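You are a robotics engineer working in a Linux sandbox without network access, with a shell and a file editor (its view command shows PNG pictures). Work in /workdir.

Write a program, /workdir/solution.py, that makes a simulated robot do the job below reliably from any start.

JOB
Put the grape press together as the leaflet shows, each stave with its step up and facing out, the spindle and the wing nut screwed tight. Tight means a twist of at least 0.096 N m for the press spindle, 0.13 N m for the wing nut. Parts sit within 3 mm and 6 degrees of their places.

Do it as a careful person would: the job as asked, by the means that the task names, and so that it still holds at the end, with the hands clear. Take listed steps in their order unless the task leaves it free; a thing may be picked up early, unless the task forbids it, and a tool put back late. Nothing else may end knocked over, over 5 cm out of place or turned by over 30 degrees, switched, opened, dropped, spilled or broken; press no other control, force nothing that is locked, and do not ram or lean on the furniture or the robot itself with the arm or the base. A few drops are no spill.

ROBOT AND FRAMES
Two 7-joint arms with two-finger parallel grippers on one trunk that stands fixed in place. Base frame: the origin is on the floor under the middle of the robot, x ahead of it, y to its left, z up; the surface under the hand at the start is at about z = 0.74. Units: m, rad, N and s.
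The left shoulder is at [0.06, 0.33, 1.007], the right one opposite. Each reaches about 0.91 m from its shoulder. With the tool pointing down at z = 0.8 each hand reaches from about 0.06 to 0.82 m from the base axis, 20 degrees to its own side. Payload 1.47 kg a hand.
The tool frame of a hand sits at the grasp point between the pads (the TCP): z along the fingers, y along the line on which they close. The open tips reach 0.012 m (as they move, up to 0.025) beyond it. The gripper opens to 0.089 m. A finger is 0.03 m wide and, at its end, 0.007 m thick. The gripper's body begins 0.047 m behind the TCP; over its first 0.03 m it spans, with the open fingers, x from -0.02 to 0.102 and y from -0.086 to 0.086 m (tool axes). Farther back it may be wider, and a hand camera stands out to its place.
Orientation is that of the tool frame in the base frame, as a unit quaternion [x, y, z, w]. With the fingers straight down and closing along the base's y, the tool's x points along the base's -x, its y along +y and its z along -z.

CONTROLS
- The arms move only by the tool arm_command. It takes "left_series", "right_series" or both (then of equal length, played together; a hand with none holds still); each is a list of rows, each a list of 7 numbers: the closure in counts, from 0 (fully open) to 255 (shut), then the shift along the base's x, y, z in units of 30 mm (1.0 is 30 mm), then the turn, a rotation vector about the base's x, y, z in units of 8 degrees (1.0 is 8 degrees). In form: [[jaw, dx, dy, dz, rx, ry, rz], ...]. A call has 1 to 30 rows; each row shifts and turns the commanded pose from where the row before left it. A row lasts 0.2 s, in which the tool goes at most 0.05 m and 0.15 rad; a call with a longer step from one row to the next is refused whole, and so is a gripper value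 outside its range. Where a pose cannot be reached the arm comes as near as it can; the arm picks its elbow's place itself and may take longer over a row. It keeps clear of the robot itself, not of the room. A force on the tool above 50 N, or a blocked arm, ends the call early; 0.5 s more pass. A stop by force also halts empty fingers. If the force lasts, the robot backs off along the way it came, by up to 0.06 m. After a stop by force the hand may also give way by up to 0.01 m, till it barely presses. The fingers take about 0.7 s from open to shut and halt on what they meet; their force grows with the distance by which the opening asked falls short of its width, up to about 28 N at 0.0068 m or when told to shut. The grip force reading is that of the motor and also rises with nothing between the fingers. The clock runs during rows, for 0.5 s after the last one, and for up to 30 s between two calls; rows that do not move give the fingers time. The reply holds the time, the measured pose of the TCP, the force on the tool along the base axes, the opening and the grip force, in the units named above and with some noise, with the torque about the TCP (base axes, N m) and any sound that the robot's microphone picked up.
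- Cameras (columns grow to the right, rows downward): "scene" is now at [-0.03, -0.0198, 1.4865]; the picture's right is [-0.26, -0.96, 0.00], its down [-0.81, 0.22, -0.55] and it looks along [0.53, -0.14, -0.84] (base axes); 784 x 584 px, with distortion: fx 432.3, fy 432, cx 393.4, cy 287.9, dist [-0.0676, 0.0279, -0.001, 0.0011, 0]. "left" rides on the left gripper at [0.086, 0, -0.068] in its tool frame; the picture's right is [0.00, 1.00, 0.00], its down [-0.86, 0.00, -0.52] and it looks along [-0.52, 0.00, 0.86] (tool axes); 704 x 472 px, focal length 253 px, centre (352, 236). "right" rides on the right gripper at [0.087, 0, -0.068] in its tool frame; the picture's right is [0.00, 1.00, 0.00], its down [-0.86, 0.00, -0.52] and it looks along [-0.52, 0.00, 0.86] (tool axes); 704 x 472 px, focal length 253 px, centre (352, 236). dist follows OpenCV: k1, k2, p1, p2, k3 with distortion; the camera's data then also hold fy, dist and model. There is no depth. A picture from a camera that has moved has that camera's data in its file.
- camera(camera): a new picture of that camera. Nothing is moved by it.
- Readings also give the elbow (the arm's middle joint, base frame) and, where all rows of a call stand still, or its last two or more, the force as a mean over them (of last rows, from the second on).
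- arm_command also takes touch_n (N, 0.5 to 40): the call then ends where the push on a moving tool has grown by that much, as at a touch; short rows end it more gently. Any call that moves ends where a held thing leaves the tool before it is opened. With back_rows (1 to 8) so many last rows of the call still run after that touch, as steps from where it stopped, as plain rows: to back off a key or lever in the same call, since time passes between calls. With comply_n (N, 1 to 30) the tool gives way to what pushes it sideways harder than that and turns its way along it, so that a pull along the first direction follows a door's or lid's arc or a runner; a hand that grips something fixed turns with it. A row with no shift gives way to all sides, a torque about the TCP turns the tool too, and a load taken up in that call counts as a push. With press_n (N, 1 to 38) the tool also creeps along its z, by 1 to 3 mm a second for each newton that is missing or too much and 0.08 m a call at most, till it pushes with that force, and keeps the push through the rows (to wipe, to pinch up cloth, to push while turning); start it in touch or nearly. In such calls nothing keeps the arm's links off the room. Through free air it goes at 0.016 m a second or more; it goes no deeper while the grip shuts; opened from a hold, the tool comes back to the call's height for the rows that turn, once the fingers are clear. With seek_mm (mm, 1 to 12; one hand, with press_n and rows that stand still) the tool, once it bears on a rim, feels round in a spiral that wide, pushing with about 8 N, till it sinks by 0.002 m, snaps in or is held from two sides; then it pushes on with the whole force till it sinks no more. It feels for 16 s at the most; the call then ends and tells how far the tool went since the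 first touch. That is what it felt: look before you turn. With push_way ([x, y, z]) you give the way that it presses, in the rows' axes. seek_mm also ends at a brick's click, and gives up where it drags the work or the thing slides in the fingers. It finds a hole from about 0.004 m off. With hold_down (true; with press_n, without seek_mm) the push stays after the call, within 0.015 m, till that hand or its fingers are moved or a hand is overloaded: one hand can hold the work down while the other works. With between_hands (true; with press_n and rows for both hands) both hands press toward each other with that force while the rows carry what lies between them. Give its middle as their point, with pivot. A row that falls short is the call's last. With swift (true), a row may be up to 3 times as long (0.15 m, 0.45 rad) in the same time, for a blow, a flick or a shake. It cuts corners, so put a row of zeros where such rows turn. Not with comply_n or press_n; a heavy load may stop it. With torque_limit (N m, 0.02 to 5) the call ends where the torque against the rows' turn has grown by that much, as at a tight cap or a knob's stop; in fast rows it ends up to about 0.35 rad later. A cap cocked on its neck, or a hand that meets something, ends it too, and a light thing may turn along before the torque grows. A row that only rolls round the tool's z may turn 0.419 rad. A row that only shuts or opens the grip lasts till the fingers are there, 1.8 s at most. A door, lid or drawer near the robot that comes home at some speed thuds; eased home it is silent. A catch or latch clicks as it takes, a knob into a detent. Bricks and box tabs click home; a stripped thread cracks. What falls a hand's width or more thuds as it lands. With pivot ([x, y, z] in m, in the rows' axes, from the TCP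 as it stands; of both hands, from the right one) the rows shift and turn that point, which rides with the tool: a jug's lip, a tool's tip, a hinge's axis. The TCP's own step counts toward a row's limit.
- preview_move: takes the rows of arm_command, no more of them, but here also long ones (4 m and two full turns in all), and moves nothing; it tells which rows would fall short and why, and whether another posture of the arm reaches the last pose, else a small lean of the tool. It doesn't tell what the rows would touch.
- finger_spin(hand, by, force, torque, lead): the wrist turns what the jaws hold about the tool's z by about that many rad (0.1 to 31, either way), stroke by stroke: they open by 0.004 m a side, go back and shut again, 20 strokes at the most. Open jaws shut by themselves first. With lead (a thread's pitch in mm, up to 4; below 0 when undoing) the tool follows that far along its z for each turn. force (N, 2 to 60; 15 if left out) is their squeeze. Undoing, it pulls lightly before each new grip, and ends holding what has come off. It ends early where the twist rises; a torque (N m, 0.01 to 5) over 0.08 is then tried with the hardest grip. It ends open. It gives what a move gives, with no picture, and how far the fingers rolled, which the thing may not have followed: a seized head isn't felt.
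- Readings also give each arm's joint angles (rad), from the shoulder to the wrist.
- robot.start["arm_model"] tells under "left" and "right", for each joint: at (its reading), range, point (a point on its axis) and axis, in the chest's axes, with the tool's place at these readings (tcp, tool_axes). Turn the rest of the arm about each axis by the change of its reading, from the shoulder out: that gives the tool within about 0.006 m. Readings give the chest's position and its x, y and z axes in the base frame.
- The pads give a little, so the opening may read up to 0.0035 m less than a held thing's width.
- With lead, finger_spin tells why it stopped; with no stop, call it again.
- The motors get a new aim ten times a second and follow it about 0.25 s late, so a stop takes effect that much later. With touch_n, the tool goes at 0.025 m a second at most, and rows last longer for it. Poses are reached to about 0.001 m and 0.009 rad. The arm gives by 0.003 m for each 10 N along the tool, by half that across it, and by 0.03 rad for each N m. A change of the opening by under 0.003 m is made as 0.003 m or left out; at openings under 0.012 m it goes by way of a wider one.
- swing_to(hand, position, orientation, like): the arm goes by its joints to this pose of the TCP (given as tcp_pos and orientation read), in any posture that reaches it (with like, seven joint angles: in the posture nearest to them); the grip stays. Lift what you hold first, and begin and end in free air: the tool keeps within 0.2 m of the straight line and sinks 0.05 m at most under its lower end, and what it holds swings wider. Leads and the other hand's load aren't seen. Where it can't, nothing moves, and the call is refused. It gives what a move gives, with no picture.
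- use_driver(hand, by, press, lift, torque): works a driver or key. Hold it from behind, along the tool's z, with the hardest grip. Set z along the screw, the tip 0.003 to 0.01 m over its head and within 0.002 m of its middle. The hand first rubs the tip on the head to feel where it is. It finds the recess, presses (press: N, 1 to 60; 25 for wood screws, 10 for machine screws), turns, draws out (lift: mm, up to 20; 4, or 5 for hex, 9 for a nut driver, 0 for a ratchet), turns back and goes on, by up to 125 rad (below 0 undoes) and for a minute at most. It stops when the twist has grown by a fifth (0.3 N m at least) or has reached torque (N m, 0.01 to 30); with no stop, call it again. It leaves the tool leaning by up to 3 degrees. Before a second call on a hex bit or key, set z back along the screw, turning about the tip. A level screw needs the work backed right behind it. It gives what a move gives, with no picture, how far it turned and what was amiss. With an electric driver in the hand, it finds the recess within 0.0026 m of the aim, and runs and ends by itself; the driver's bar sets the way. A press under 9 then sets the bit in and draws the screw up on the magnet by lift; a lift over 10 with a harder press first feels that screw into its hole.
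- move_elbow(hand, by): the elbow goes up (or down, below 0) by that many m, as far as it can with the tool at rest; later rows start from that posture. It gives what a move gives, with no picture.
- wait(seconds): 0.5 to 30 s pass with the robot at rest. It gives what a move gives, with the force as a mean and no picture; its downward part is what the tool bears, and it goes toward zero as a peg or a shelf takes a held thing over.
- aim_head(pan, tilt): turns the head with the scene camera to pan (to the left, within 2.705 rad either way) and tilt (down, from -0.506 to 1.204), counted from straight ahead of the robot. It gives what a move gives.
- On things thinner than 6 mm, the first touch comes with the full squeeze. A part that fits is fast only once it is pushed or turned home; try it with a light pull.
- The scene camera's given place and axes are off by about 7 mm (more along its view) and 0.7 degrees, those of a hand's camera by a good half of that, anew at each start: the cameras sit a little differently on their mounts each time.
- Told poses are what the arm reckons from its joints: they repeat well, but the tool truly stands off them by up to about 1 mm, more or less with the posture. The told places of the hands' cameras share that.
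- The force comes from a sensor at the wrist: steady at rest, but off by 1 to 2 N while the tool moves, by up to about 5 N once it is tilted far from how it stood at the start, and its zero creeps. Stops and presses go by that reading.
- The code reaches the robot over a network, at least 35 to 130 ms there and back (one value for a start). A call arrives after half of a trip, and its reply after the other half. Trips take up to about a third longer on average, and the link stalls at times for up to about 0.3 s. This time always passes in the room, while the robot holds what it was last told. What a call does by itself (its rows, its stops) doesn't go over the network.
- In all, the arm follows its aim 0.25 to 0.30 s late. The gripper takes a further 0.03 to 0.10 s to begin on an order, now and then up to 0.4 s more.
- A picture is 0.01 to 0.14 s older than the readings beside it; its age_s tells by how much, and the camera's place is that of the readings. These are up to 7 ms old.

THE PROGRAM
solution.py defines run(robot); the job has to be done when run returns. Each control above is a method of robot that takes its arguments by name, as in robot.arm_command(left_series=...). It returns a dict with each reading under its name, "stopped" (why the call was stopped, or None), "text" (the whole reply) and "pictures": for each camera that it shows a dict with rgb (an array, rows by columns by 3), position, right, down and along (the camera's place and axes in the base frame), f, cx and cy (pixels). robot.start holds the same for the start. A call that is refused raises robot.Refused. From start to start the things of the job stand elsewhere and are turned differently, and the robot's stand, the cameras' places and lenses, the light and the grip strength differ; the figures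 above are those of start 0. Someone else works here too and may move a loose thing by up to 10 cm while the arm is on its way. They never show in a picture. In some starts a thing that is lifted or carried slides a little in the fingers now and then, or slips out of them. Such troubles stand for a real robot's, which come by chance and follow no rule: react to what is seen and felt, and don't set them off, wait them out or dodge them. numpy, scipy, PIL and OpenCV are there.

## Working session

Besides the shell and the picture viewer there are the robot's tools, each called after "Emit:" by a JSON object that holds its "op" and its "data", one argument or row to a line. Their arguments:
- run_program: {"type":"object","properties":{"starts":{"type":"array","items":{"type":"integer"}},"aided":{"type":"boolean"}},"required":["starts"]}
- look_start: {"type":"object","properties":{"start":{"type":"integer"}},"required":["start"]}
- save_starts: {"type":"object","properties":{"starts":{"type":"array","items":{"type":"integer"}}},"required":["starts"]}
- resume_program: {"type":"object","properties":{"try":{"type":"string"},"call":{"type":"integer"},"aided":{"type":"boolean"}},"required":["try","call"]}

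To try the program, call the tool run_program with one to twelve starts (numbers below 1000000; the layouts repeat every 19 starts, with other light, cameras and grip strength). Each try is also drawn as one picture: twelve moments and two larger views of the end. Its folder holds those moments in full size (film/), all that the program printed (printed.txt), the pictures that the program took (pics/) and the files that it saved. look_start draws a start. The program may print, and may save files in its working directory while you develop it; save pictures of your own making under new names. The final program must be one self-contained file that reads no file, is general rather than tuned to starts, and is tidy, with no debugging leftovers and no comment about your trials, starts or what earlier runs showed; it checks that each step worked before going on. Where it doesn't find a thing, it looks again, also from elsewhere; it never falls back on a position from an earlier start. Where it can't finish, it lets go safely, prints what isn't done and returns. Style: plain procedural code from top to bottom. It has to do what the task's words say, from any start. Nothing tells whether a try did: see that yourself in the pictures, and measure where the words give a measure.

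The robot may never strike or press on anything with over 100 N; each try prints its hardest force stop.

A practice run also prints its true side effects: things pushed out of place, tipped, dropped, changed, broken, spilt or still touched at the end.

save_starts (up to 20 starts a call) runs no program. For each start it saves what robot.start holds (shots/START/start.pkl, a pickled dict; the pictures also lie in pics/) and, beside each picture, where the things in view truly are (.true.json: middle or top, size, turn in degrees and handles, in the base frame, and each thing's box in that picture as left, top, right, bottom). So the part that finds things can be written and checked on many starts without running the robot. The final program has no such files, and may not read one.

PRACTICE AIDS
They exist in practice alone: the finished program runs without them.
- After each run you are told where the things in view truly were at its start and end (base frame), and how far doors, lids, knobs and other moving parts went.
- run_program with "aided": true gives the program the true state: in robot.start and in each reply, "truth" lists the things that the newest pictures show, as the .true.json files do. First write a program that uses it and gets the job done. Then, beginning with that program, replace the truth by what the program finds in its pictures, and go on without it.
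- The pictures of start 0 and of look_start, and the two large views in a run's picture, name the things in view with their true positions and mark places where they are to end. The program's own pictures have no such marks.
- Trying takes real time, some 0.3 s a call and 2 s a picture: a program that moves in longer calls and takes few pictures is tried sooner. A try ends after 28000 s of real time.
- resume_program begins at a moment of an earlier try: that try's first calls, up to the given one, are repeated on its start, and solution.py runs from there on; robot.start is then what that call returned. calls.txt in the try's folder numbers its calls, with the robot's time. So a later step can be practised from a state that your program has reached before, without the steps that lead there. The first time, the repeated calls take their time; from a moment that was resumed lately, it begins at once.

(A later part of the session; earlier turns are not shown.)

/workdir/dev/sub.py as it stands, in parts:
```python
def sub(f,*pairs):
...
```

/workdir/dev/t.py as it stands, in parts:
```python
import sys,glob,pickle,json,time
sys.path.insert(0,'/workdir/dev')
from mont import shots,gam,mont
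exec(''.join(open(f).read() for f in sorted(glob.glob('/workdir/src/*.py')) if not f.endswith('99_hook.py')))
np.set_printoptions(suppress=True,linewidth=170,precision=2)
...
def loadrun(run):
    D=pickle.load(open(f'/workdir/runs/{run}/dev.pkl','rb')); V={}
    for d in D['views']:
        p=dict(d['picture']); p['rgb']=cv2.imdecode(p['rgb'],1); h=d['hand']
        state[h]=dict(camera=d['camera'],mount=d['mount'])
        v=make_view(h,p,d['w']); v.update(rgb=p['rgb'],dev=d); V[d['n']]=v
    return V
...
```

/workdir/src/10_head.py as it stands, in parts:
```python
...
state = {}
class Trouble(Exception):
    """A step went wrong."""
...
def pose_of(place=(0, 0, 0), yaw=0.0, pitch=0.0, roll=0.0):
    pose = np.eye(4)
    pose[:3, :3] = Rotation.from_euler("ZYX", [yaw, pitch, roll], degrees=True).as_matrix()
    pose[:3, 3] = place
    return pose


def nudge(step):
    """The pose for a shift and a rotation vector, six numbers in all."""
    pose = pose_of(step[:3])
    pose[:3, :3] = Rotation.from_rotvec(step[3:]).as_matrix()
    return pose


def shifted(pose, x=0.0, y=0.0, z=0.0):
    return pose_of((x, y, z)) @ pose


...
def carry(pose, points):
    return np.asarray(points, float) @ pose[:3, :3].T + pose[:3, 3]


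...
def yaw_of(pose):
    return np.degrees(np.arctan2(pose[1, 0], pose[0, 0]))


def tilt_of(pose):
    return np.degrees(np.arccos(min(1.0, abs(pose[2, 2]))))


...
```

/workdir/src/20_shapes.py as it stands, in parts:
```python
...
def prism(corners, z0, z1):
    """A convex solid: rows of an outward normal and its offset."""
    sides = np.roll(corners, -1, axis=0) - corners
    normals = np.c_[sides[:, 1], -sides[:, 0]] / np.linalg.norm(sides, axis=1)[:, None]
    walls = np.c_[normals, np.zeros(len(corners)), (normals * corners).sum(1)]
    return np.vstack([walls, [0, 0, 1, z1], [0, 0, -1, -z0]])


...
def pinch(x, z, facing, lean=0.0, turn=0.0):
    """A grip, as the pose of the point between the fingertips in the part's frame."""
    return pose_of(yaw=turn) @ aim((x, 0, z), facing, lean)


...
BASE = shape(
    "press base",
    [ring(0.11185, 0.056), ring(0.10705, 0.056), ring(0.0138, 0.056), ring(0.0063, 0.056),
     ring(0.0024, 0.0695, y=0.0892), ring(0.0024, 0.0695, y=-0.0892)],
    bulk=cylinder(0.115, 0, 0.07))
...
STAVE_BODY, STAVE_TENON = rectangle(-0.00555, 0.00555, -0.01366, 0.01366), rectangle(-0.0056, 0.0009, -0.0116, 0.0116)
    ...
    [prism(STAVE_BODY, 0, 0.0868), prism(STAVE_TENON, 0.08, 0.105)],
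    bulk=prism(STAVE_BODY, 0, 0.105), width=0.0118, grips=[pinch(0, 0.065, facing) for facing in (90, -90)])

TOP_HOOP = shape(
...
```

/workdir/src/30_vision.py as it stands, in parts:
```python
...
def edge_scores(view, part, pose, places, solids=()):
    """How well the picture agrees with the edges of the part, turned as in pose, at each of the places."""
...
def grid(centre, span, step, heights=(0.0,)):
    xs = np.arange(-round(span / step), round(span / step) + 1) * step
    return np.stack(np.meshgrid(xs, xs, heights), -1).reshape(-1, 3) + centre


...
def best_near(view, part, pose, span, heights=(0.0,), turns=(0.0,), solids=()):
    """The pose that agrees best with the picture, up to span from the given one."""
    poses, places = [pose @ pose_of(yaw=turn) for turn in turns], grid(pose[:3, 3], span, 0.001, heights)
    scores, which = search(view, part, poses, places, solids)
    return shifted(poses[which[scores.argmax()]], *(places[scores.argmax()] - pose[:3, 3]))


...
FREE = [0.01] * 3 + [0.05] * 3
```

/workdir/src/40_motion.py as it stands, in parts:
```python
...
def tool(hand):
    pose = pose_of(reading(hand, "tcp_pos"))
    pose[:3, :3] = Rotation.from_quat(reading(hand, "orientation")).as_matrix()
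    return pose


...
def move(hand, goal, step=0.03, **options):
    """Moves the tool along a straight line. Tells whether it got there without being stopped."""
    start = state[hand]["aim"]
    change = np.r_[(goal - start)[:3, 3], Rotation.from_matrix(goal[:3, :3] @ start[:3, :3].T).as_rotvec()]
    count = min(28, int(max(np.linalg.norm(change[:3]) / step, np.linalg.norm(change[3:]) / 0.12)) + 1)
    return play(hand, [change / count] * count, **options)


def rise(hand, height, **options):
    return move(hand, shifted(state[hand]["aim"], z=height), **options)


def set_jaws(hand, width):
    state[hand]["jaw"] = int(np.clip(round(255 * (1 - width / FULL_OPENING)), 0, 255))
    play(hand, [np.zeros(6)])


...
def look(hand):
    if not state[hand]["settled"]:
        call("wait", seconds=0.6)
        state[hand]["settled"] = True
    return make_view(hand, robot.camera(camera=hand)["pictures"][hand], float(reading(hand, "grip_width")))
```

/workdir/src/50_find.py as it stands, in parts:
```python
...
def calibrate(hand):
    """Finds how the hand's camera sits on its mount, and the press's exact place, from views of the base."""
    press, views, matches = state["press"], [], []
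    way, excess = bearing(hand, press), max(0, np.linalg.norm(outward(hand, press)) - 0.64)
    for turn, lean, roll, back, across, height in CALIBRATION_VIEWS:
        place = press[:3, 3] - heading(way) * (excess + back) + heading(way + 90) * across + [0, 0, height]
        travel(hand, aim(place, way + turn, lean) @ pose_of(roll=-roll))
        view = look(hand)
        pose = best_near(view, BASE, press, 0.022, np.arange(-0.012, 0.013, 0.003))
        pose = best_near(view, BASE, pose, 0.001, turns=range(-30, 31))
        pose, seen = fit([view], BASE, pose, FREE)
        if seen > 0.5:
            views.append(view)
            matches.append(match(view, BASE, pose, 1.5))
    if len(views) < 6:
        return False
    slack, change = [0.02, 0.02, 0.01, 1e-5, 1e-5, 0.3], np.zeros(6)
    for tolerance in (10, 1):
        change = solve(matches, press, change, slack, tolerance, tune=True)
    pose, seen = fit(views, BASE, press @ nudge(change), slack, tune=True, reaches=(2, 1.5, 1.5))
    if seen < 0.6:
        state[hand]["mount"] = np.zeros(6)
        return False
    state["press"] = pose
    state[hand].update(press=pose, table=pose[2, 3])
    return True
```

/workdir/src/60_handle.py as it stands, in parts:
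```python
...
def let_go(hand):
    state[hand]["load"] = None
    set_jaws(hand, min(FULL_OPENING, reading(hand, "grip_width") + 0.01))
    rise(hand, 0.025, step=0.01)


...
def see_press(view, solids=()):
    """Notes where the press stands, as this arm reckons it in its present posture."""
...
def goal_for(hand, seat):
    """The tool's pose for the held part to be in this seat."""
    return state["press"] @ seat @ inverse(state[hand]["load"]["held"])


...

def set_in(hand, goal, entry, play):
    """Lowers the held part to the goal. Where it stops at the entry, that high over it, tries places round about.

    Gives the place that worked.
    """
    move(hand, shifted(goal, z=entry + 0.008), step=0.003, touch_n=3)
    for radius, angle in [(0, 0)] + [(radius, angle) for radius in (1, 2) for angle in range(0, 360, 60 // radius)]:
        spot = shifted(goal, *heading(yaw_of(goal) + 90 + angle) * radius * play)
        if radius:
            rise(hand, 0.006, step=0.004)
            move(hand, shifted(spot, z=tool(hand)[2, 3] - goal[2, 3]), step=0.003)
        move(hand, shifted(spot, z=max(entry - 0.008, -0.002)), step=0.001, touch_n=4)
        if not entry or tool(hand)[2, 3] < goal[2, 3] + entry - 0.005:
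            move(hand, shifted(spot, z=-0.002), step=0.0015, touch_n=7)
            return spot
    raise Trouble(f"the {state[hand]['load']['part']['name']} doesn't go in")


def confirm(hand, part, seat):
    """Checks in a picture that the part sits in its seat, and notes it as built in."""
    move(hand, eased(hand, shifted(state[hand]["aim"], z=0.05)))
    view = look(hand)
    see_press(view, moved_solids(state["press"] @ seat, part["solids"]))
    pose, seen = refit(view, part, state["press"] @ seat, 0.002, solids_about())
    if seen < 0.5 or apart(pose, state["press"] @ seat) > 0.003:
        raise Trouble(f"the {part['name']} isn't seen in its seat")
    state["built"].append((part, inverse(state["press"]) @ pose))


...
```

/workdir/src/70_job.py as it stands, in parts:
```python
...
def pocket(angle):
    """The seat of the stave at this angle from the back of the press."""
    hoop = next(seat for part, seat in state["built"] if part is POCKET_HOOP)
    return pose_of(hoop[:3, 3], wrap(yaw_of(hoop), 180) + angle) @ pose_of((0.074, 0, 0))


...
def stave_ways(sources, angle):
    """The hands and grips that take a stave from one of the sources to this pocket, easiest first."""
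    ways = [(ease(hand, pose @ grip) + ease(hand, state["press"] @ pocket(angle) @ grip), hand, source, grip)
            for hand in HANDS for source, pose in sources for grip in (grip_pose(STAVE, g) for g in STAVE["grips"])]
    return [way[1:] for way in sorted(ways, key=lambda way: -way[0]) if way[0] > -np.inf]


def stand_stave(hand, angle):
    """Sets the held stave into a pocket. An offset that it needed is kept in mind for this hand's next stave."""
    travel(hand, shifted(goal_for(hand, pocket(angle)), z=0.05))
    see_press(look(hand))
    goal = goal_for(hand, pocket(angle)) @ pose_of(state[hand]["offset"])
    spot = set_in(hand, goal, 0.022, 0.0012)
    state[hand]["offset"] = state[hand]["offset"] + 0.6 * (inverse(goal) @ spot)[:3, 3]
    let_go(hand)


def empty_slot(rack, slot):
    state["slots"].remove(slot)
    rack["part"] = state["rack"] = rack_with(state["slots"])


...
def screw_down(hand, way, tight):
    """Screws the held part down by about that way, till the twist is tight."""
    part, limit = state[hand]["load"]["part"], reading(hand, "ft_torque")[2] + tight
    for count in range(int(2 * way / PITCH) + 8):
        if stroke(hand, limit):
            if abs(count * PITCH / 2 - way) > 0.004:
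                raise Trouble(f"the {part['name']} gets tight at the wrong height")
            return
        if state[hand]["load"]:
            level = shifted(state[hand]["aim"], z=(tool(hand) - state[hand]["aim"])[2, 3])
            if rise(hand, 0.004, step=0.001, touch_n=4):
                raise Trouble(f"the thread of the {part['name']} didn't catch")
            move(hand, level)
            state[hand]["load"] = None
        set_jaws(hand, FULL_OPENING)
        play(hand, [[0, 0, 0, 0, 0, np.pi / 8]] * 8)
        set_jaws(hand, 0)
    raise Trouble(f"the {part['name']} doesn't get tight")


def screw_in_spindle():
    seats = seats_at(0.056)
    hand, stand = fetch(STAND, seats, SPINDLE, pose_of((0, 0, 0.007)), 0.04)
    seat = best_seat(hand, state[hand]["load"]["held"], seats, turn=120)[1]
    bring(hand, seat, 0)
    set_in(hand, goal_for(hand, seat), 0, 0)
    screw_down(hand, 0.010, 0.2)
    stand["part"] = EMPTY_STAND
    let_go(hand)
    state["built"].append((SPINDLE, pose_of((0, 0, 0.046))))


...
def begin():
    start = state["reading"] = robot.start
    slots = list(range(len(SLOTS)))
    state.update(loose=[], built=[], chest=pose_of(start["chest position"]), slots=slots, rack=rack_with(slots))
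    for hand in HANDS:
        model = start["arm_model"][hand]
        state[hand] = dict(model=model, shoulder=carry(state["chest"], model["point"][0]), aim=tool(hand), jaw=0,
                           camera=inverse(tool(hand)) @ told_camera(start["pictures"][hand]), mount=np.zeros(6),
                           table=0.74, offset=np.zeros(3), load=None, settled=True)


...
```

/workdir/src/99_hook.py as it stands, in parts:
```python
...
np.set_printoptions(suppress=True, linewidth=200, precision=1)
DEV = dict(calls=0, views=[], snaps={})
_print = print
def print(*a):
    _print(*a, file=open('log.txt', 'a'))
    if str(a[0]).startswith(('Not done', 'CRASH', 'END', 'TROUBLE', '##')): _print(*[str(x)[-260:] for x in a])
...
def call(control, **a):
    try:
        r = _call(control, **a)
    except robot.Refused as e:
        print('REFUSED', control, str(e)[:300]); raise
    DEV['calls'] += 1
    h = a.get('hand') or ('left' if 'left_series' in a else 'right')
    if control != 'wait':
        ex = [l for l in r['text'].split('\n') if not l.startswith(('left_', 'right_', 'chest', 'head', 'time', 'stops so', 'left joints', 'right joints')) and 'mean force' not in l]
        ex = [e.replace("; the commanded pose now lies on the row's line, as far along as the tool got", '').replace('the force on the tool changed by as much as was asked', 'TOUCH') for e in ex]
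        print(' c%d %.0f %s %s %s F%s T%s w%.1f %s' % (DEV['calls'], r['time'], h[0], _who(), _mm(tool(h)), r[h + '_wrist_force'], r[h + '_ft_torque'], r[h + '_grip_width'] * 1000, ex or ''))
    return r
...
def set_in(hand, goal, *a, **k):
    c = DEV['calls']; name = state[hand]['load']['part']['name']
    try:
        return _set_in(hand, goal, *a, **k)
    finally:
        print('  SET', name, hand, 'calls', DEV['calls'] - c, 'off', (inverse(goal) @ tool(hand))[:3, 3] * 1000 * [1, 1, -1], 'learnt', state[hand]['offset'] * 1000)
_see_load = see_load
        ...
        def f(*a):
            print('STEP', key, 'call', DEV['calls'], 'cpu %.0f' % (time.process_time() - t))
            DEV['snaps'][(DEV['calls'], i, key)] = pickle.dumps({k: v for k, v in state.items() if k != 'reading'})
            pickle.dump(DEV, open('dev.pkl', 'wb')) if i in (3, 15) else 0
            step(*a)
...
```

View /tmp/a.png

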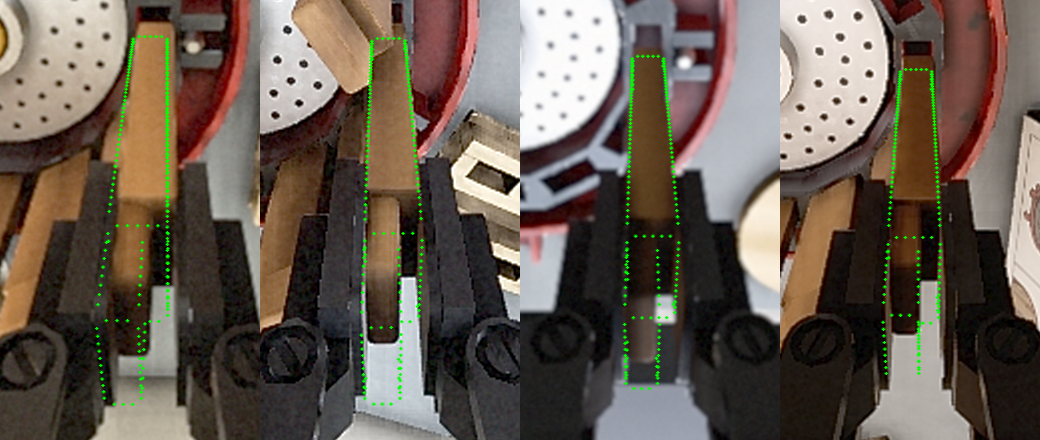

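```bash
cd /workdir && cp -r src old/src_021 && cat > /tmp/e.py <<'E'
import sys; sys.path.insert(0,'/workdir/dev')
from sub import sub
sub('20_shapes.py',
("""    bulk=prism(STAVE_BODY, 0, 0.105), width=0.0118, grips=[pinch(0, 0.065, facing) for facing in (90, -90)])""",
"""    bulk=prism(STAVE_BODY, 0, 0.105), width=0.0118,
    grips=[pinch(0, 0.065, facing, lean) for facing in (90, -90) for lean in (0, 8, -8)])"""))
sub('50_find.py',
("""        pose = best_near(view, BASE, press, 0.022, np.arange(-0.012, 0.013, 0.003))
        pose = best_near(view, BASE, pose, 0.001, turns=range(-30, 31))
        pose, seen = fit([view], BASE, pose, FREE)
""","""        pose, seen = fit([view], BASE, best_near(view, BASE, press, 0.022, np.arange(-0.012, 0.013, 0.003)), FREE)
"""),
("""    slack, change = [0.02, 0.02, 0.01, 1e-5, 1e-5, 0.3], np.zeros(6)
""","""    slack, change = [0.02, 0.02, 0.01, 1e-5, 1e-5, 0.02], np.zeros(6)
"""),
("""    pose, seen = fit(views, BASE, press @ nudge(change), slack, tune=True, reaches=(2, 1.5, 1.5))
    if seen < 0.6:
""","""    pose = max((press @ nudge(change) @ pose_of(yaw=turn) for turn in np.arange(-45, 45, 0.5)),
               key=lambda turned: sum(edge_scores(view, BASE, turned, turned[None, :3, 3]) for view in views))
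    pose, seen = fit(views, BASE, pose, slack, tune=True, reaches=(2, 1.5, 1.5))
    if seen < 0.7:
"""))
sub('60_handle.py',
(("def set_in(","def confirm("),'''def set_in(hand, goal, entry, play):
    """Lowers the held part to the goal. Where it stops at the entry, that high over it, tries places round about."""
    foot, tried = state[hand]["load"]["held"][:3, 3], []
    offsets = grid(np.zeros(3), 4 * play, play / 3)
    oddness = np.linalg.norm(offsets / [1.5, 1, 1], axis=1) / play
    move(hand, shifted(goal, z=entry + 0.008), step=0.003, touch_n=3)
    for offset in offsets[oddness.argsort()[:(oddness < 2.7).sum()]]:
        wanted = carry(goal, foot + offset)[:2]
        if any(np.linalg.norm(wanted - place) < play for place in tried):
            continue
        if tried:
            rise(hand, 0.006, step=0.004)
        move(hand, shifted(state[hand]["aim"], *(wanted - carry(tool(hand), foot)[:2])), step=0.003)
        sink(hand, goal[2, 3] + max(entry - 0.008, -0.002), step=0.001, touch_n=4)
        if not entry or tool(hand)[2, 3] < goal[2, 3] + entry - 0.005:
            sink(hand, goal[2, 3] - 0.002, step=0.0015, touch_n=7)
            return
        tried.append(carry(tool(hand), foot)[:2])
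    raise Trouble(f"the {state[hand]['load']['part']['name']} doesn't go in")


'''))
sub('40_motion.py',
('''def set_jaws(''','''def sink(hand, level, **options):
    return rise(hand, level - state[hand]["aim"][2, 3], **options)


def set_jaws('''))
sub('70_job.py',
("""    return [way[1:] for way in sorted(ways, key=lambda way: -way[0]) if way[0] > -np.inf]""",
"""    return [way[1:] for way in sorted(ways, key=lambda way: tilt_of(way[3]) - way[0]) if way[0] > -np.inf]"""),
(('def stand_stave(','def empty_slot('),'''def stand_stave(hand, angle):
    travel(hand, shifted(goal_for(hand, pocket(angle)), z=0.05))
    see_press(look(hand))
    set_in(hand, goal_for(hand, pocket(angle)), 0.022, 0.0012)
    let_go(hand)


'''),
(("""            level = shifted(state""","""            state[hand]["load"] = None"""),'''            level = tool(hand)[2, 3]
            sink(hand, level)
            rise(hand, 0.006, step=0.001, touch_n=5)
            if tool(hand)[2, 3] > level + 0.003:
                raise Trouble(f"the thread of the {part['name']} didn't catch")
            sink(hand, level)
'''),
("set_in(hand, goal_for(hand, seat), 0, 0)","set_in(hand, goal_for(hand, seat), 0, 0.001)"),
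("table=0.74, offset=np.zeros(3), load=None","table=0.74, load=None"))
sub('99_hook.py',
(", 'learnt', state[hand]['offset'] * 1000)",")"),
("    h = a.get('hand') or ('left' if 'left_series' in a else 'right')\n","    h = a.get('hand') or ('left' if 'left_series' in a else 'right')\n    DEV['poses'][DEV['calls']] = (h, tool(h), r[h + '_wrist_force'], r[h + '_ft_torque'])\n"),
("snaps={})","snaps={}, poses={})"))
E
python3 /tmp/e.py && ./build.sh dev && cat > dev/t16.py <<'E'
# replays the calibration on recorded views
exec(open('/workdir/dev/t.py').read())
for run in sys.argv[1:]:
    V=loadrun(run); 
    for hand in ('right','left'):
        vs=[v for v in V.values() if v['hand']==hand and 'calibrate' in v['dev']['who']][:8]
        if hand=='right':
            p=[f for v in V.values() for f in v['dev']['fits'] if 'find_base' in f[3]][-1][1]; state['press']=pose_of((*p[:2,3],0.74))
        state[hand].update(mount=np.zeros(6),shoulder=np.zeros(3)); it=iter(vs)
        travel=lambda *a:None; look=lambda h:next(it)
        _f=fit
        def fit(*a,**k):
            global Q
            r=_f(*a,**k); Q=r[1]; return r
        ok=calibrate(hand); fit=_f
        old=vs[-1]['dev']['fits'][-1]
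        print(run,hand,ok,'q%.2f'%Q,state['press'][:3,3]*1000,'%.2f'%yaw_of(state['press']),'old',old[1][:3,3]*1000,'%.2f'%yaw_of(old[1]),state[hand]['mount']*1000)
E
time python3 dev/t16.py 021_start87 021_start79 021_start81 020_start21 021_start83
```

```text
1198 solution.py
021_start87 right True q0.89 [512.15 -39.91 740.  ] 0.04 old [511.92 -40.27 740.28] 11.28 [ 1.15  6.01  2.88  1.13  4.16 -6.4 ]
021_start87 left True q0.87 [511.1  -37.95 739.16] 0.07 old [511.1  -37.95 739.14] 0.07 [ 2.01 -0.48 -9.02 -5.53  4.33 -1.63]
021_start79 right True q0.90 [491.55 -40.03 740.09] 2.79 old [491.55 -40.03 740.08] 2.79 [-1.85 -0.46 -0.11 -2.11 -8.61  3.08]
021_start79 left True q0.89 [492.56 -39.05 740.52] 2.77 old [492.57 -39.05 740.51] 2.77 [-0.83 -1.84 -1.65  5.59  4.46  0.67]
021_start81 right True q0.90 [ 461.92 -140.62  740.23] 0.03 old [ 461.92 -140.62  740.22] 0.03 [ 0.52  1.89 -5.68 -1.66 -2.14  1.88]
021_start81 left True q0.87 [ 462.49 -138.69  740.19] 0.02 old [ 462.49 -138.69  740.18] 0.03 [ 3.85  2.24  6.59  5.78 -4.17 -0.71]
020_start21 right True q0.89 [ 611.67 -140.25  739.02] 0.08 old [ 611.66 -140.25  739.01] 0.08 [ 1.67 -0.76 -1.79 -3.96  5.43 -3.43]
020_start21 left True q0.86 [ 611.28 -137.5   739.6 ] 0.05 old [ 611.29 -137.49  739.58] 0.04 [-1.02  1.55  7.38  2.08  3.4   0.47]
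021_start83 right True q0.91 [561.43 -89.97 740.31] 0.09 old [561.43 -89.97 740.29] 0.08 [-2.87 -1.86 -5.4   5.46  4.08  0.68]
021_start83 left True q0.87 [562.89 -89.56 740.04] 0.00 old [562.89 -89.56 740.03] 0.02 [-2.5   5.18 13.57 -8.67 -1.13 -1.13]
real	0m18.125s
user	0m16.332s
sys	0m1.660s
```

Emit:
{"op": "run_program", "data": {
  "starts": [88,89,90,91,92,93,94,97,76,85,21,19]
}}

```text
start 88: the program ran to its end; ended at 1613 s after 804 calls; force stops 0; side effects: none; picture: runs/022_start88/film.png
truly, at the start (base frame, m): press base middle [0.545, -0.036, 0.774], turned -92.0 degrees; drain disc middle [0.447, -0.519, 0.748], turned 6.0 degrees; pocket hoop middle [0.583, -0.295, 0.751], turned -88.0 degrees; oak stave middle [0.626, 0.388, 0.798], turned -96.0 degrees; oak stave middle [0.621, 0.339, 0.798], turned -96.0 degrees; oak stave middle [0.616, 0.289, 0.798], turned -96.0 degrees; oak stave middle [0.61, 0.239, 0.798], turned -96.0 degrees; oak stave middle [0.605, 0.19, 0.798], turned -96.0 degrees; oak stave middle [0.599, 0.14, 0.798], turned -96.0 degrees; oak stave middle [0.686, 0.382, 0.798], turned -96.0 degrees; oak stave middle [0.681, 0.332, 0.798], turned -96.0 degrees; oak stave middle [0.675, 0.283, 0.798], turned -96.0 degrees; oak stave middle [0.67, 0.233, 0.798], turned -96.0 degrees; oak stave middle [0.664, 0.183, 0.798], turned -96.0 degrees; oak stave middle [0.659, 0.133, 0.798], turned -96.0 degrees; top hoop middle [0.46, 0.21, 0.75], turned 173.0 degrees
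truly, at the end (base frame, m): press base middle [0.545, -0.036, 0.774], turned -92.0 degrees; pocket hoop middle [0.557, -0.037, 0.791], turned -92.0 degrees; oak stave middle [0.559, 0.037, 0.832], turned 178.0 degrees; oak stave middle [0.622, -0.002, 0.832], turned 118.0 degrees; oak stave middle [0.631, -0.039, 0.832], turned 88.0 degrees; oak stave middle [0.62, -0.076, 0.832], turned 58.0 degrees; oak stave middle [0.592, -0.102, 0.832], turned 28.0 degrees; oak stave middle [0.555, -0.111, 0.832], turned -2.0 degrees; oak stave middle [0.522, 0.028, 0.832], turned -152.0 degrees; oak stave middle [0.494, 0.001, 0.832], turned -122.0 degrees; oak stave middle [0.484, -0.035, 0.832], turned -92.0 degrees; oak stave middle [0.492, -0.072, 0.832], turned -62.0 degrees; oak stave middle [0.518, -0.1, 0.832], turned -32.0 degrees; oak stave middle [0.596, 0.026, 0.832], turned 148.0 degrees; top hoop middle [0.556, -0.036, 0.877], turned 144.0 degrees; pressing plate middle [0.557, -0.036, 0.824], turned -20.0 degrees
END calls 804 cpu 71

start 89: the program ran to its end; ended at 1429 s after 761 calls; force stops 0; side effects: none; picture: runs/022_start89/film.png
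truly, at the start (base frame, m): press base middle [0.499, -0.09, 0.774], turned -90.0 degrees; drain disc middle [0.371, -0.503, 0.748], turned -180.0 degrees; pocket hoop middle [0.541, -0.349, 0.751], turned -92.0 degrees; oak stave middle [0.496, 0.337, 0.798], turned -91.0 degrees; oak stave middle [0.495, 0.287, 0.798], turned -91.0 degrees; oak stave middle [0.495, 0.237, 0.798], turned -91.0 degrees; oak stave middle [0.494, 0.187, 0.798], turned -91.0 degrees; oak stave middle [0.493, 0.137, 0.798], turned -91.0 degrees; oak stave middle [0.493, 0.087, 0.798], turned -91.0 degrees; oak stave middle [0.556, 0.336, 0.798], turned -91.0 degrees; oak stave middle [0.555, 0.286, 0.798], turned -91.0 degrees; oak stave middle [0.555, 0.236, 0.798], turned -91.0 degrees; oak stave middle [0.554, 0.186, 0.798], turned -91.0 degrees; oak stave middle [0.553, 0.136, 0.798], turned -91.0 degrees; oak stave middle [0.553, 0.086, 0.798], turned -91.0 degrees; top hoop middle [0.343, 0.148, 0.75], turned 121.0 degrees
truly, at the end (base frame, m): press base middle [0.499, -0.09, 0.774], turned -90.0 degrees; pocket hoop middle [0.512, -0.09, 0.791], turned -90.0 degrees; oak stave middle [0.549, -0.027, 0.832], turned 150.0 degrees; oak stave middle [0.576, -0.054, 0.832], turned 120.0 degrees; oak stave middle [0.586, -0.091, 0.832], turned 90.0 degrees; oak stave middle [0.575, -0.128, 0.832], turned 60.0 degrees; oak stave middle [0.548, -0.155, 0.832], turned 30.0 degrees; oak stave middle [0.511, -0.164, 0.832], turned 0.0 degrees; oak stave middle [0.476, -0.025, 0.832], turned -151.0 degrees; oak stave middle [0.448, -0.052, 0.832], turned -120.0 degrees; oak stave middle [0.438, -0.09, 0.832], turned -90.0 degrees; oak stave middle [0.448, -0.127, 0.832], turned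 -60.0 degrees; oak stave middle [0.512, -0.016, 0.832], turned 180.0 degrees; oak stave middle [0.474, -0.154, 0.832], turned -30.0 degrees; top hoop middle [0.511, -0.09, 0.877], turned 62.0 degrees; pressing plate middle [0.512, -0.09, 0.824], turned -20.0 degrees
END calls 761 cpu 65

start 90: the program ran to its end; ended at 938 s after 498 calls; force stops 0; side effects: none; picture: runs/022_start90/film.png
truly, at the start (base frame, m): press base middle [0.453, -0.092, 0.774], turned -91.0 degrees; drain disc middle [0.302, -0.485, 0.748], turned -80.0 degrees; pocket hoop middle [0.495, -0.34, 0.751], turned -90.0 degrees; oak stave middle [0.519, 0.332, 0.798], turned -97.0 degrees; oak stave middle [0.513, 0.282, 0.798], turned -97.0 degrees; oak stave middle [0.507, 0.232, 0.798], turned -97.0 degrees; oak stave middle [0.501, 0.183, 0.798], turned -97.0 degrees; oak stave middle [0.495, 0.133, 0.798], turned -97.0 degrees; oak stave middle [0.489, 0.083, 0.798], turned -97.0 degrees; oak stave middle [0.578, 0.324, 0.798], turned -97.0 degrees; oak stave middle [0.573, 0.275, 0.798], turned -97.0 degrees; oak stave middle [0.567, 0.225, 0.798], turned -97.0 degrees; oak stave middle [0.561, 0.176, 0.798], turned -97.0 degrees; oak stave middle [0.555, 0.126, 0.798], turned -97.0 degrees; oak stave middle [0.549, 0.076, 0.798], turned -97.0 degrees; top hoop middle [0.322, 0.153, 0.75], turned -98.0 degrees
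truly, at the end (base frame, m): press base middle [0.453, -0.092, 0.774], turned -91.0 degrees; drain disc middle [0.466, -0.092, 0.788], turned -83.0 degrees; pocket hoop middle [0.467, -0.091, 0.791], turned -91.0 degrees; oak stave middle [0.469, -0.017, 0.832], turned 178.0 degrees; oak stave middle [0.531, -0.056, 0.832], turned 118.0 degrees; oak stave middle [0.541, -0.093, 0.832], turned 88.0 degrees; oak stave middle [0.53, -0.13, 0.832], turned 58.0 degrees; oak stave middle [0.502, -0.157, 0.832], turned 29.0 degrees; oak stave middle [0.465, -0.166, 0.832], turned -1.0 degrees; oak stave middle [0.431, -0.026, 0.832], turned -151.0 degrees; oak stave middle [0.404, -0.053, 0.832], turned -122.0 degrees; oak stave middle [0.393, -0.089, 0.832], turned -91.0 degrees; oak stave middle [0.402, -0.126, 0.832], turned -61.0 degrees; oak stave middle [0.427, -0.155, 0.832], turned -31.0 degrees; oak stave middle [0.505, -0.029, 0.832], turned 149.0 degrees; top hoop middle [0.465, -0.091, 0.877], turned -157.0 degrees
TROUBLE c454 the spindle slipped out of the fingers [494.2 -203.8 1067.1|142.3 t0.7]
TROUBLE c463 the spindle isn't between the fingers
TROUBLE c473 the spindle isn't between the fingers
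TROUBLE c483 the spindle isn't between the fingers
TROUBLE c493 the spindle isn't between the fingers
Not done, because the spindle isn't between the fingers: the spindle, the pressing plate, the first block, the second block, the wing nut.
END calls 498 cpu 61

start 91: the program ran to its end; ended at 1704 s after 905 calls; force stops 0; side effects: none; picture: runs/022_start91/film.png
truly, at the start (base frame, m): press base middle [0.478, -0.131, 0.774], turned -91.0 degrees; drain disc middle [0.371, -0.549, 0.748], turned -106.0 degrees; pocket hoop middle [0.545, -0.39, 0.751], turned -90.0 degrees; oak stave middle [0.592, 0.311, 0.798], turned -84.0 degrees; oak stave middle [0.597, 0.262, 0.798], turned -84.0 degrees; oak stave middle [0.602, 0.212, 0.798], turned -84.0 degrees; oak stave middle [0.607, 0.162, 0.798], turned -84.0 degrees; oak stave middle [0.612, 0.112, 0.798], turned -84.0 degrees; oak stave middle [0.616, 0.063, 0.798], turned -84.0 degrees; oak stave middle [0.652, 0.317, 0.798], turned -84.0 degrees; oak stave middle [0.657, 0.267, 0.798], turned -84.0 degrees; oak stave middle [0.662, 0.218, 0.798], turned -84.0 degrees; oak stave middle [0.667, 0.168, 0.798], turned -84.0 degrees; oak stave middle [0.671, 0.118, 0.798], turned -84.0 degrees; oak stave middle [0.676, 0.068, 0.798], turned -84.0 degrees; top hoop middle [0.43, 0.1, 0.75], turned -80.0 degrees
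truly, at the end (base frame, m): press base middle [0.478, -0.131, 0.774], turned -91.0 degrees; pocket hoop middle [0.49, -0.131, 0.791], turned -91.0 degrees; oak stave middle [0.528, -0.068, 0.832], turned 149.0 degrees; oak stave middle [0.555, -0.096, 0.832], turned 119.0 degrees; oak stave middle [0.553, -0.17, 0.832], turned 59.0 degrees; oak stave middle [0.564, -0.133, 0.832], turned 89.0 degrees; oak stave middle [0.526, -0.196, 0.832], turned 29.0 degrees; oak stave middle [0.489, -0.205, 0.832], turned -1.0 degrees; oak stave middle [0.427, -0.093, 0.832], turned -121.0 degrees; oak stave middle [0.425, -0.167, 0.832], turned -61.0 degrees; oak stave middle [0.492, -0.058, 0.832], turned 179.0 degrees; oak stave middle [0.451, -0.194, 0.832], turned -31.0 degrees; oak stave middle [0.416, -0.13, 0.832], turned -91.0 degrees; oak stave middle [0.455, -0.066, 0.832], turned -152.0 degrees; top hoop middle [0.489, -0.13, 0.877], turned -129.0 degrees; pressing plate middle [0.489, -0.131, 0.824], turned 5.0 degrees
END calls 905 cpu 91

start 92: the program ran to its end; ended at 1307 s after 681 calls; force stops 0; side effects: none; picture: runs/022_start92/film.png
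truly, at the start (base frame, m): press base middle [0.599, -0.04, 0.774], turned -90.0 degrees; drain disc middle [0.556, -0.49, 0.748], turned 42.0 degrees; pocket hoop middle [0.641, -0.28, 0.751], turned -87.0 degrees; oak stave middle [0.632, 0.402, 0.798], turned -93.0 degrees; oak stave middle [0.629, 0.352, 0.798], turned -93.0 degrees; oak stave middle [0.627, 0.302, 0.798], turned -93.0 degrees; oak stave middle [0.625, 0.252, 0.798], turned -93.0 degrees; oak stave middle [0.622, 0.202, 0.798], turned -93.0 degrees; oak stave middle [0.62, 0.152, 0.798], turned -93.0 degrees; oak stave middle [0.692, 0.399, 0.798], turned -93.0 degrees; oak stave middle [0.689, 0.349, 0.798], turned -93.0 degrees; oak stave middle [0.687, 0.299, 0.798], turned -93.0 degrees; oak stave middle [0.685, 0.249, 0.798], turned -93.0 degrees; oak stave middle [0.682, 0.199, 0.798], turned -93.0 degrees; oak stave middle [0.68, 0.149, 0.798], turned -93.0 degrees; top hoop middle [0.477, 0.238, 0.75], turned -178.0 degrees
truly, at the end (base frame, m): press base middle [0.599, -0.04, 0.774], turned -90.0 degrees; drain disc middle [0.611, -0.04, 0.788], turned 104.0 degrees; pocket hoop middle [0.612, -0.039, 0.791], turned -90.0 degrees; oak stave middle [0.649, 0.025, 0.832], turned 150.0 degrees; oak stave middle [0.676, -0.002, 0.832], turned 120.0 degrees; oak stave middle [0.686, -0.04, 0.832], turned 90.0 degrees; oak stave middle [0.676, -0.076, 0.832], turned 60.0 degrees; oak stave middle [0.649, -0.104, 0.832], turned 30.0 degrees; oak stave middle [0.612, -0.113, 0.832], turned 0.0 degrees; oak stave middle [0.575, 0.025, 0.832], turned -150.0 degrees; oak stave middle [0.548, -0.002, 0.832], turned -121.0 degrees; oak stave middle [0.537, -0.039, 0.832], turned -90.0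 degrees; oak stave middle [0.548, -0.076, 0.832], turned -60.0 degrees; oak stave middle [0.575, -0.103, 0.832], turned -30.0 degrees; oak stave middle [0.611, 0.035, 0.832], turned 180.0 degrees; top hoop middle [0.611, -0.04, 0.877], turned 136.0 degrees
TROUBLE c100 the pocket hoop isn't between the fingers
END calls 681 cpu 69

start 93: the program ran to its end; ended at 1260 s after 687 calls; force stops 0; side effects: pressed on side door with the arm or base; picture: runs/022_start93/film.png
truly, at the start (base frame, m): press base middle [0.449, 0.01, 0.774], turned -90.0 degrees; drain disc middle [0.31, -0.423, 0.748], turned 157.0 degrees; pocket hoop middle [0.495, -0.24, 0.751], turned -90.0 degrees; oak stave middle [0.504, 0.43, 0.798], turned -87.0 degrees; oak stave middle [0.506, 0.38, 0.798], turned -87.0 degrees; oak stave middle [0.509, 0.331, 0.798], turned -87.0 degrees; oak stave middle [0.511, 0.281, 0.798], turned -87.0 degrees; oak stave middle [0.513, 0.231, 0.798], turned -87.0 degrees; oak stave middle [0.516, 0.181, 0.798], turned -87.0 degrees; oak stave middle [0.564, 0.433, 0.798], turned -87.0 degrees; oak stave middle [0.566, 0.383, 0.798], turned -87.0 degrees; oak stave middle [0.569, 0.333, 0.798], turned -87.0 degrees; oak stave middle [0.571, 0.283, 0.798], turned -87.0 degrees; oak stave middle [0.573, 0.233, 0.798], turned -87.0 degrees; oak stave middle [0.576, 0.184, 0.798], turned -87.0 degrees; top hoop middle [0.336, 0.233, 0.75], turned 97.0 degrees
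truly, at the end (base frame, m): press base middle [0.449, 0.01, 0.774], turned -90.0 degrees; pocket hoop middle [0.462, 0.011, 0.791], turned -90.0 degrees; oak stave middle [0.499, 0.075, 0.832], turned 150.0 degrees; oak stave middle [0.526, 0.047, 0.832], turned 120.0 degrees; oak stave middle [0.535, 0.01, 0.832], turned 90.0 degrees; oak stave middle [0.526, -0.027, 0.832], turned 60.0 degrees; oak stave middle [0.462, -0.064, 0.832], turned 0.0 degrees; oak stave middle [0.499, -0.054, 0.832], turned 30.0 degrees; oak stave middle [0.426, 0.076, 0.832], turned -150.0 degrees; oak stave middle [0.398, 0.048, 0.832], turned -120.0 degrees; oak stave middle [0.388, 0.011, 0.832], turned -90.0 degrees; oak stave middle [0.397, -0.026, 0.832], turned -60.0 degrees; oak stave middle [0.462, 0.085, 0.832], turned 180.0 degrees; oak stave middle [0.424, -0.053, 0.832], turned -30.0 degrees; top hoop middle [0.461, 0.01, 0.877], turned 37.0 degrees; pressing plate middle [0.462, 0.011, 0.824], turned -8.0 degrees
TROUBLE c78 the drain disc isn't between the fingers
TROUBLE c620 the block isn't seen in its seat
TROUBLE c642 the block isn't seen in its seat
TROUBLE c665 the right arm was stopped on its way
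TROUBLE c675 the right arm was stopped on its way
TROUBLE c685 the right arm was stopped on its way
Not done, because the right arm was stopped on its way: the first block, the second block, the wing nut.
END calls 687 cpu 78

start 94: the program ran to its end; ended at 1558 s after 812 calls; force stops 0; side effects: none; picture: runs/022_start94/film.png
truly, at the start (base frame, m): press base middle [0.549, -0.04, 0.774], turned -90.0 degrees; drain disc middle [0.4, -0.543, 0.748], turned 48.0 degrees; pocket hoop middle [0.59, -0.276, 0.751], turned -91.0 degrees; oak stave middle [0.7, 0.383, 0.798], turned -108.0 degrees; oak stave middle [0.685, 0.336, 0.798], turned -108.0 degrees; oak stave middle [0.67, 0.288, 0.798], turned -108.0 degrees; oak stave middle [0.654, 0.24, 0.798], turned -108.0 degrees; oak stave middle [0.639, 0.193, 0.798], turned -108.0 degrees; oak stave middle [0.623, 0.145, 0.798], turned -108.0 degrees; oak stave middle [0.757, 0.365, 0.798], turned -108.0 degrees; oak stave middle [0.742, 0.317, 0.798], turned -108.0 degrees; oak stave middle [0.727, 0.27, 0.798], turned -108.0 degrees; oak stave middle [0.711, 0.222, 0.798], turned -108.0 degrees; oak stave middle [0.696, 0.174, 0.798], turned -108.0 degrees; oak stave middle [0.68, 0.127, 0.798], turned -108.0 degrees; top hoop middle [0.458, 0.18, 0.75], turned -99.0 degrees
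truly, at the end (base frame, m): press base middle [0.549, -0.04, 0.774], turned -90.0 degrees; pocket hoop middle [0.561, -0.039, 0.791], turned -90.0 degrees; oak stave middle [0.487, -0.04, 0.832], turned -90.0 degrees; oak stave middle [0.561, 0.034, 0.832], turned -180.0 degrees; oak stave middle [0.635, -0.04, 0.832], turned 90.0 degrees; oak stave middle [0.625, -0.076, 0.832], turned 60.0 degrees; oak stave middle [0.598, -0.104, 0.832], turned 30.0 degrees; oak stave middle [0.561, -0.114, 0.832], turned 0.0 degrees; oak stave middle [0.525, 0.025, 0.832], turned -150.0 degrees; oak stave middle [0.497, -0.002, 0.832], turned -120.0 degrees; oak stave middle [0.497, -0.077, 0.832], turned -60.0 degrees; oak stave middle [0.524, -0.104, 0.832], turned -30.0 degrees; oak stave middle [0.598, 0.025, 0.832], turned 150.0 degrees; oak stave middle [0.625, -0.003, 0.832], turned 120.0 degrees; top hoop middle [0.56, -0.039, 0.877], turned -145.0 degrees; pressing plate middle [0.561, -0.039, 0.824], turned 142.0 degrees
TROUBLE c287 the stave doesn't go in
TROUBLE c544 the top hoop slipped out of the fingers [377.5 177.1 954.0|-87.6 t0.2]
END calls 812 cpu 92

start 97: the program ran to its end; ended at 1474 s after 747 calls; force stops 0; side effects: none; picture: runs/022_start97/film.png
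truly, at the start (base frame, m): press base middle [0.599, -0.14, 0.774], turned -90.0 degrees; drain disc middle [0.44, -0.535, 0.748], turned 143.0 degrees; pocket hoop middle [0.635, -0.397, 0.751], turned -88.0 degrees; oak stave middle [0.654, 0.297, 0.798], turned -91.0 degrees; oak stave middle [0.653, 0.247, 0.798], turned -91.0 degrees; oak stave middle [0.652, 0.197, 0.798], turned -91.0 degrees; oak stave middle [0.651, 0.147, 0.798], turned -91.0 degrees; oak stave middle [0.649, 0.097, 0.798], turned -91.0 degrees; oak stave middle [0.648, 0.047, 0.798], turned -91.0 degrees; oak stave middle [0.714, 0.296, 0.798], turned -91.0 degrees; oak stave middle [0.713, 0.246, 0.798], turned -91.0 degrees; oak stave middle [0.712, 0.196, 0.798], turned -91.0 degrees; oak stave middle [0.71, 0.146, 0.798], turned -91.0 degrees; oak stave middle [0.709, 0.096, 0.798], turned -91.0 degrees; oak stave middle [0.708, 0.046, 0.798], turned -91.0 degrees; top hoop middle [0.5, 0.098, 0.75], turned -99.0 degrees
truly, at the end (base frame, m): press base middle [0.599, -0.14, 0.774], turned -90.0 degrees; pocket hoop middle [0.612, -0.139, 0.791], turned -90.0 degrees; oak stave middle [0.649, -0.076, 0.832], turned 150.0 degrees; oak stave middle [0.676, -0.103, 0.832], turned 120.0 degrees; oak stave middle [0.686, -0.14, 0.832], turned 90.0 degrees; oak stave middle [0.676, -0.177, 0.832], turned 60.0 degrees; oak stave middle [0.649, -0.204, 0.832], turned 30.0 degrees; oak stave middle [0.611, -0.214, 0.832], turned 0.0 degrees; oak stave middle [0.549, -0.102, 0.832], turned -120.0 degrees; oak stave middle [0.538, -0.139, 0.832], turned -90.0 degrees; oak stave middle [0.548, -0.176, 0.832], turned -60.0 degrees; oak stave middle [0.613, -0.065, 0.832], turned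 180.0 degrees; oak stave middle [0.574, -0.203, 0.832], turned -30.0 degrees; oak stave middle [0.576, -0.074, 0.832], turned -151.0 degrees; top hoop middle [0.612, -0.14, 0.877], turned -126.0 degrees; pressing plate middle [0.612, -0.14, 0.824], turned -53.0 degrees
TROUBLE c640 the block isn't between the fingers
END calls 747 cpu 101

start 76: the program ran to its end; ended at 1192 s after 611 calls; force stops 0; side effects: none; picture: runs/022_start76/film.png
truly, at the start (base frame, m): press base middle [0.499, -0.19, 0.774], turned -90.0 degrees; drain disc middle [0.357, -0.57, 0.748], turned 14.0 degrees; pocket hoop middle [0.545, -0.44, 0.751], turned -90.0 degrees; oak stave middle [0.539, 0.227, 0.798], turned -92.0 degrees; oak stave middle [0.538, 0.177, 0.798], turned -92.0 degrees; oak stave middle [0.536, 0.127, 0.798], turned -92.0 degrees; oak stave middle [0.534, 0.077, 0.798], turned -92.0 degrees; oak stave middle [0.532, 0.027, 0.798], turned -92.0 degrees; oak stave middle [0.53, -0.023, 0.798], turned -92.0 degrees; oak stave middle [0.599, 0.225, 0.798], turned -92.0 degrees; oak stave middle [0.598, 0.175, 0.798], turned -92.0 degrees; oak stave middle [0.596, 0.125, 0.798], turned -92.0 degrees; oak stave middle [0.594, 0.075, 0.798], turned -92.0 degrees; oak stave middle [0.592, 0.025, 0.798], turned -92.0 degrees; oak stave middle [0.59, -0.025, 0.798], turned -92.0 degrees; top hoop middle [0.373, 0.066, 0.75], turned -82.0 degrees
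truly, at the end (base frame, m): press base middle [0.499, -0.19, 0.774], turned -90.0 degrees; pocket hoop middle [0.512, -0.19, 0.791], turned -90.0 degrees; oak stave middle [0.439, -0.19, 0.832], turned -90.0 degrees; oak stave middle [0.512, -0.116, 0.832], turned 180.0 degrees; oak stave middle [0.549, -0.127, 0.832], turned 150.0 degrees; oak stave middle [0.586, -0.191, 0.832], turned 90.0 degrees; oak stave middle [0.549, -0.255, 0.832], turned 30.0 degrees; oak stave middle [0.511, -0.265, 0.832], turned 0.0 degrees; oak stave middle [0.476, -0.126, 0.832], turned -151.0 degrees; oak stave middle [0.449, -0.153, 0.832], turned -120.0 degrees; oak stave middle [0.448, -0.227, 0.832], turned -60.0 degrees; oak stave middle [0.474, -0.254, 0.832], turned -30.0 degrees; oak stave middle [0.576, -0.154, 0.832], turned 120.0 degrees; oak stave middle [0.575, -0.228, 0.832], turned 60.0 degrees; top hoop middle [0.512, -0.19, 0.877], turned -123.0 degrees; pressing plate middle [0.513, -0.19, 0.824], turned -10.0 degrees
END calls 611 cpu 64

start 85: the program ran to its end; ended at 1637 s after 855 calls; force stops 0; side effects: none; picture: runs/022_start85/film.png
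truly, at the start (base frame, m): press base middle [0.45, -0.04, 0.774], turned -90.0 degrees; drain disc middle [0.303, -0.403, 0.748], turned -97.0 degrees; pocket hoop middle [0.486, -0.3, 0.751], turned -89.0 degrees; oak stave middle [0.618, 0.386, 0.798], turned -100.0 degrees; oak stave middle [0.608, 0.336, 0.798], turned -100.0 degrees; oak stave middle [0.599, 0.287, 0.798], turned -100.0 degrees; oak stave middle [0.59, 0.238, 0.798], turned -100.0 degrees; oak stave middle [0.581, 0.189, 0.798], turned -100.0 degrees; oak stave middle [0.572, 0.14, 0.798], turned -100.0 degrees; oak stave middle [0.677, 0.375, 0.798], turned -100.0 degrees; oak stave middle [0.667, 0.326, 0.798], turned -100.0 degrees; oak stave middle [0.658, 0.276, 0.798], turned -100.0 degrees; oak stave middle [0.649, 0.227, 0.798], turned -100.0 degrees; oak stave middle [0.64, 0.178, 0.798], turned -100.0 degrees; oak stave middle [0.631, 0.129, 0.798], turned -100.0 degrees; top hoop middle [0.437, 0.186, 0.75], turned -85.0 degrees
truly, at the end (base frame, m): press base middle [0.449, -0.04, 0.774], turned -90.0 degrees; drain disc middle [0.463, -0.04, 0.788], turned 8.0 degrees; pocket hoop middle [0.462, -0.041, 0.791], turned -90.0 degrees; oak stave middle [0.397, -0.078, 0.832], turned -60.0 degrees; oak stave middle [0.526, -0.005, 0.832], turned 120.0 degrees; oak stave middle [0.535, -0.042, 0.832], turned 90.0 degrees; oak stave middle [0.525, -0.079, 0.832], turned 59.0 degrees; oak stave middle [0.498, -0.105, 0.832], turned 30.0 degrees; oak stave middle [0.462, -0.115, 0.832], turned 0.0 degrees; oak stave middle [0.426, 0.024, 0.832], turned -151.0 degrees; oak stave middle [0.398, -0.004, 0.832], turned -121.0 degrees; oak stave middle [0.388, -0.041, 0.832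], turned -91.0 degrees; oak stave middle [0.424, -0.105, 0.832], turned -30.0 degrees; oak stave middle [0.462, 0.033, 0.832], turned 180.0 degrees; oak stave middle [0.499, 0.022, 0.832], turned 150.0 degrees; top hoop middle [0.461, -0.04, 0.877], turned -137.0 degrees
TROUBLE c705 the block isn't between the fingers
END calls 855 cpu 94

start 21: the program ran to its end; ended at 1501 s after 767 calls; force stops 0; side effects: none; picture: runs/022_start21/film.png
truly, at the start (base frame, m): press base middle [0.599, -0.14, 0.774], turned -90.0 degrees; drain disc middle [0.44, -0.535, 0.748], turned 143.0 degrees; pocket hoop middle [0.635, -0.397, 0.751], turned -88.0 degrees; oak stave middle [0.654, 0.297, 0.798], turned -91.0 degrees; oak stave middle [0.653, 0.247, 0.798], turned -91.0 degrees; oak stave middle [0.652, 0.197, 0.798], turned -91.0 degrees; oak stave middle [0.651, 0.147, 0.798], turned -91.0 degrees; oak stave middle [0.649, 0.097, 0.798], turned -91.0 degrees; oak stave middle [0.648, 0.047, 0.798], turned -91.0 degrees; oak stave middle [0.714, 0.296, 0.798], turned -91.0 degrees; oak stave middle [0.713, 0.246, 0.798], turned -91.0 degrees; oak stave middle [0.712, 0.196, 0.798], turned -91.0 degrees; oak stave middle [0.71, 0.146, 0.798], turned -91.0 degrees; oak stave middle [0.709, 0.096, 0.798], turned -91.0 degrees; oak stave middle [0.708, 0.046, 0.798], turned -91.0 degrees; top hoop middle [0.5, 0.098, 0.75], turned -99.0 degrees
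truly, at the end (base frame, m): press base middle [0.599, -0.14, 0.774], turned -90.0 degrees; pocket hoop middle [0.611, -0.139, 0.791], turned -90.0 degrees; oak stave middle [0.648, -0.076, 0.832], turned 150.0 degrees; oak stave middle [0.676, -0.102, 0.832], turned 120.0 degrees; oak stave middle [0.685, -0.139, 0.832], turned 90.0 degrees; oak stave middle [0.649, -0.203, 0.832], turned 30.0 degrees; oak stave middle [0.676, -0.176, 0.832], turned 60.0 degrees; oak stave middle [0.612, -0.213, 0.832], turned 0.0 degrees; oak stave middle [0.547, -0.102, 0.832], turned -120.0 degrees; oak stave middle [0.537, -0.14, 0.832], turned -90.0 degrees; oak stave middle [0.547, -0.176, 0.832], turned -60.0 degrees; oak stave middle [0.611, -0.065, 0.832], turned 180.0 degrees; oak stave middle [0.575, -0.203, 0.832], turned -30.0 degrees; oak stave middle [0.574, -0.075, 0.832], turned -150.0 degrees; top hoop middle [0.611, -0.138, 0.877], turned -123.0 degrees; pressing plate middle [0.612, -0.139, 0.824], turned -52.0 degrees
TROUBLE c511 the top hoop slipped out of the fingers [420.6 105.0 953.7|-92.9 t0.4]
TROUBLE c681 the wing nut slipped out of the fingers [398.7 -51.1 911.7|150.2 t0.1]
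END calls 767 cpu 74

start 19: the program ran to its end; ended at 1350 s after 684 calls; force stops 0; side effects: none; picture: runs/022_start19/film.png
truly, at the start (base frame, m): press base middle [0.499, -0.19, 0.774], turned -90.0 degrees; drain disc middle [0.357, -0.57, 0.748], turned 14.0 degrees; pocket hoop middle [0.545, -0.44, 0.751], turned -90.0 degrees; oak stave middle [0.539, 0.227, 0.798], turned -92.0 degrees; oak stave middle [0.538, 0.177, 0.798], turned -92.0 degrees; oak stave middle [0.536, 0.127, 0.798], turned -92.0 degrees; oak stave middle [0.534, 0.077, 0.798], turned -92.0 degrees; oak stave middle [0.532, 0.027, 0.798], turned -92.0 degrees; oak stave middle [0.53, -0.023, 0.798], turned -92.0 degrees; oak stave middle [0.599, 0.225, 0.798], turned -92.0 degrees; oak stave middle [0.598, 0.175, 0.798], turned -92.0 degrees; oak stave middle [0.596, 0.125, 0.798], turned -92.0 degrees; oak stave middle [0.594, 0.075, 0.798], turned -92.0 degrees; oak stave middle [0.592, 0.025, 0.798], turned -92.0 degrees; oak stave middle [0.59, -0.025, 0.798], turned -92.0 degrees; top hoop middle [0.373, 0.066, 0.75], turned -82.0 degrees
truly, at the end (base frame, m): press base middle [0.499, -0.19, 0.774], turned -90.0 degrees; pocket hoop middle [0.513, -0.19, 0.791], turned -90.0 degrees; oak stave middle [0.44, -0.19, 0.833], turned -90.0 degrees; oak stave middle [0.513, -0.116, 0.832], turned 180.0 degrees; oak stave middle [0.55, -0.126, 0.832], turned 150.0 degrees; oak stave middle [0.586, -0.191, 0.832], turned 90.0 degrees; oak stave middle [0.549, -0.255, 0.832], turned 30.0 degrees; oak stave middle [0.512, -0.264, 0.832], turned 0.0 degrees; oak stave middle [0.476, -0.125, 0.832], turned -150.0 degrees; oak stave middle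 [0.449, -0.153, 0.832], turned -120.0 degrees; oak stave middle [0.448, -0.227, 0.832], turned -60.0 degrees; oak stave middle [0.475, -0.254, 0.832], turned -30.0 degrees; oak stave middle [0.577, -0.154, 0.832], turned 120.0 degrees; oak stave middle [0.577, -0.228, 0.832], turned 60.0 degrees; top hoop middle [0.511, -0.191, 0.877], turned -133.0 degrees; pressing plate middle [0.512, -0.19, 0.824], turned -16.0 degrees
END calls 684 cpu 67
```

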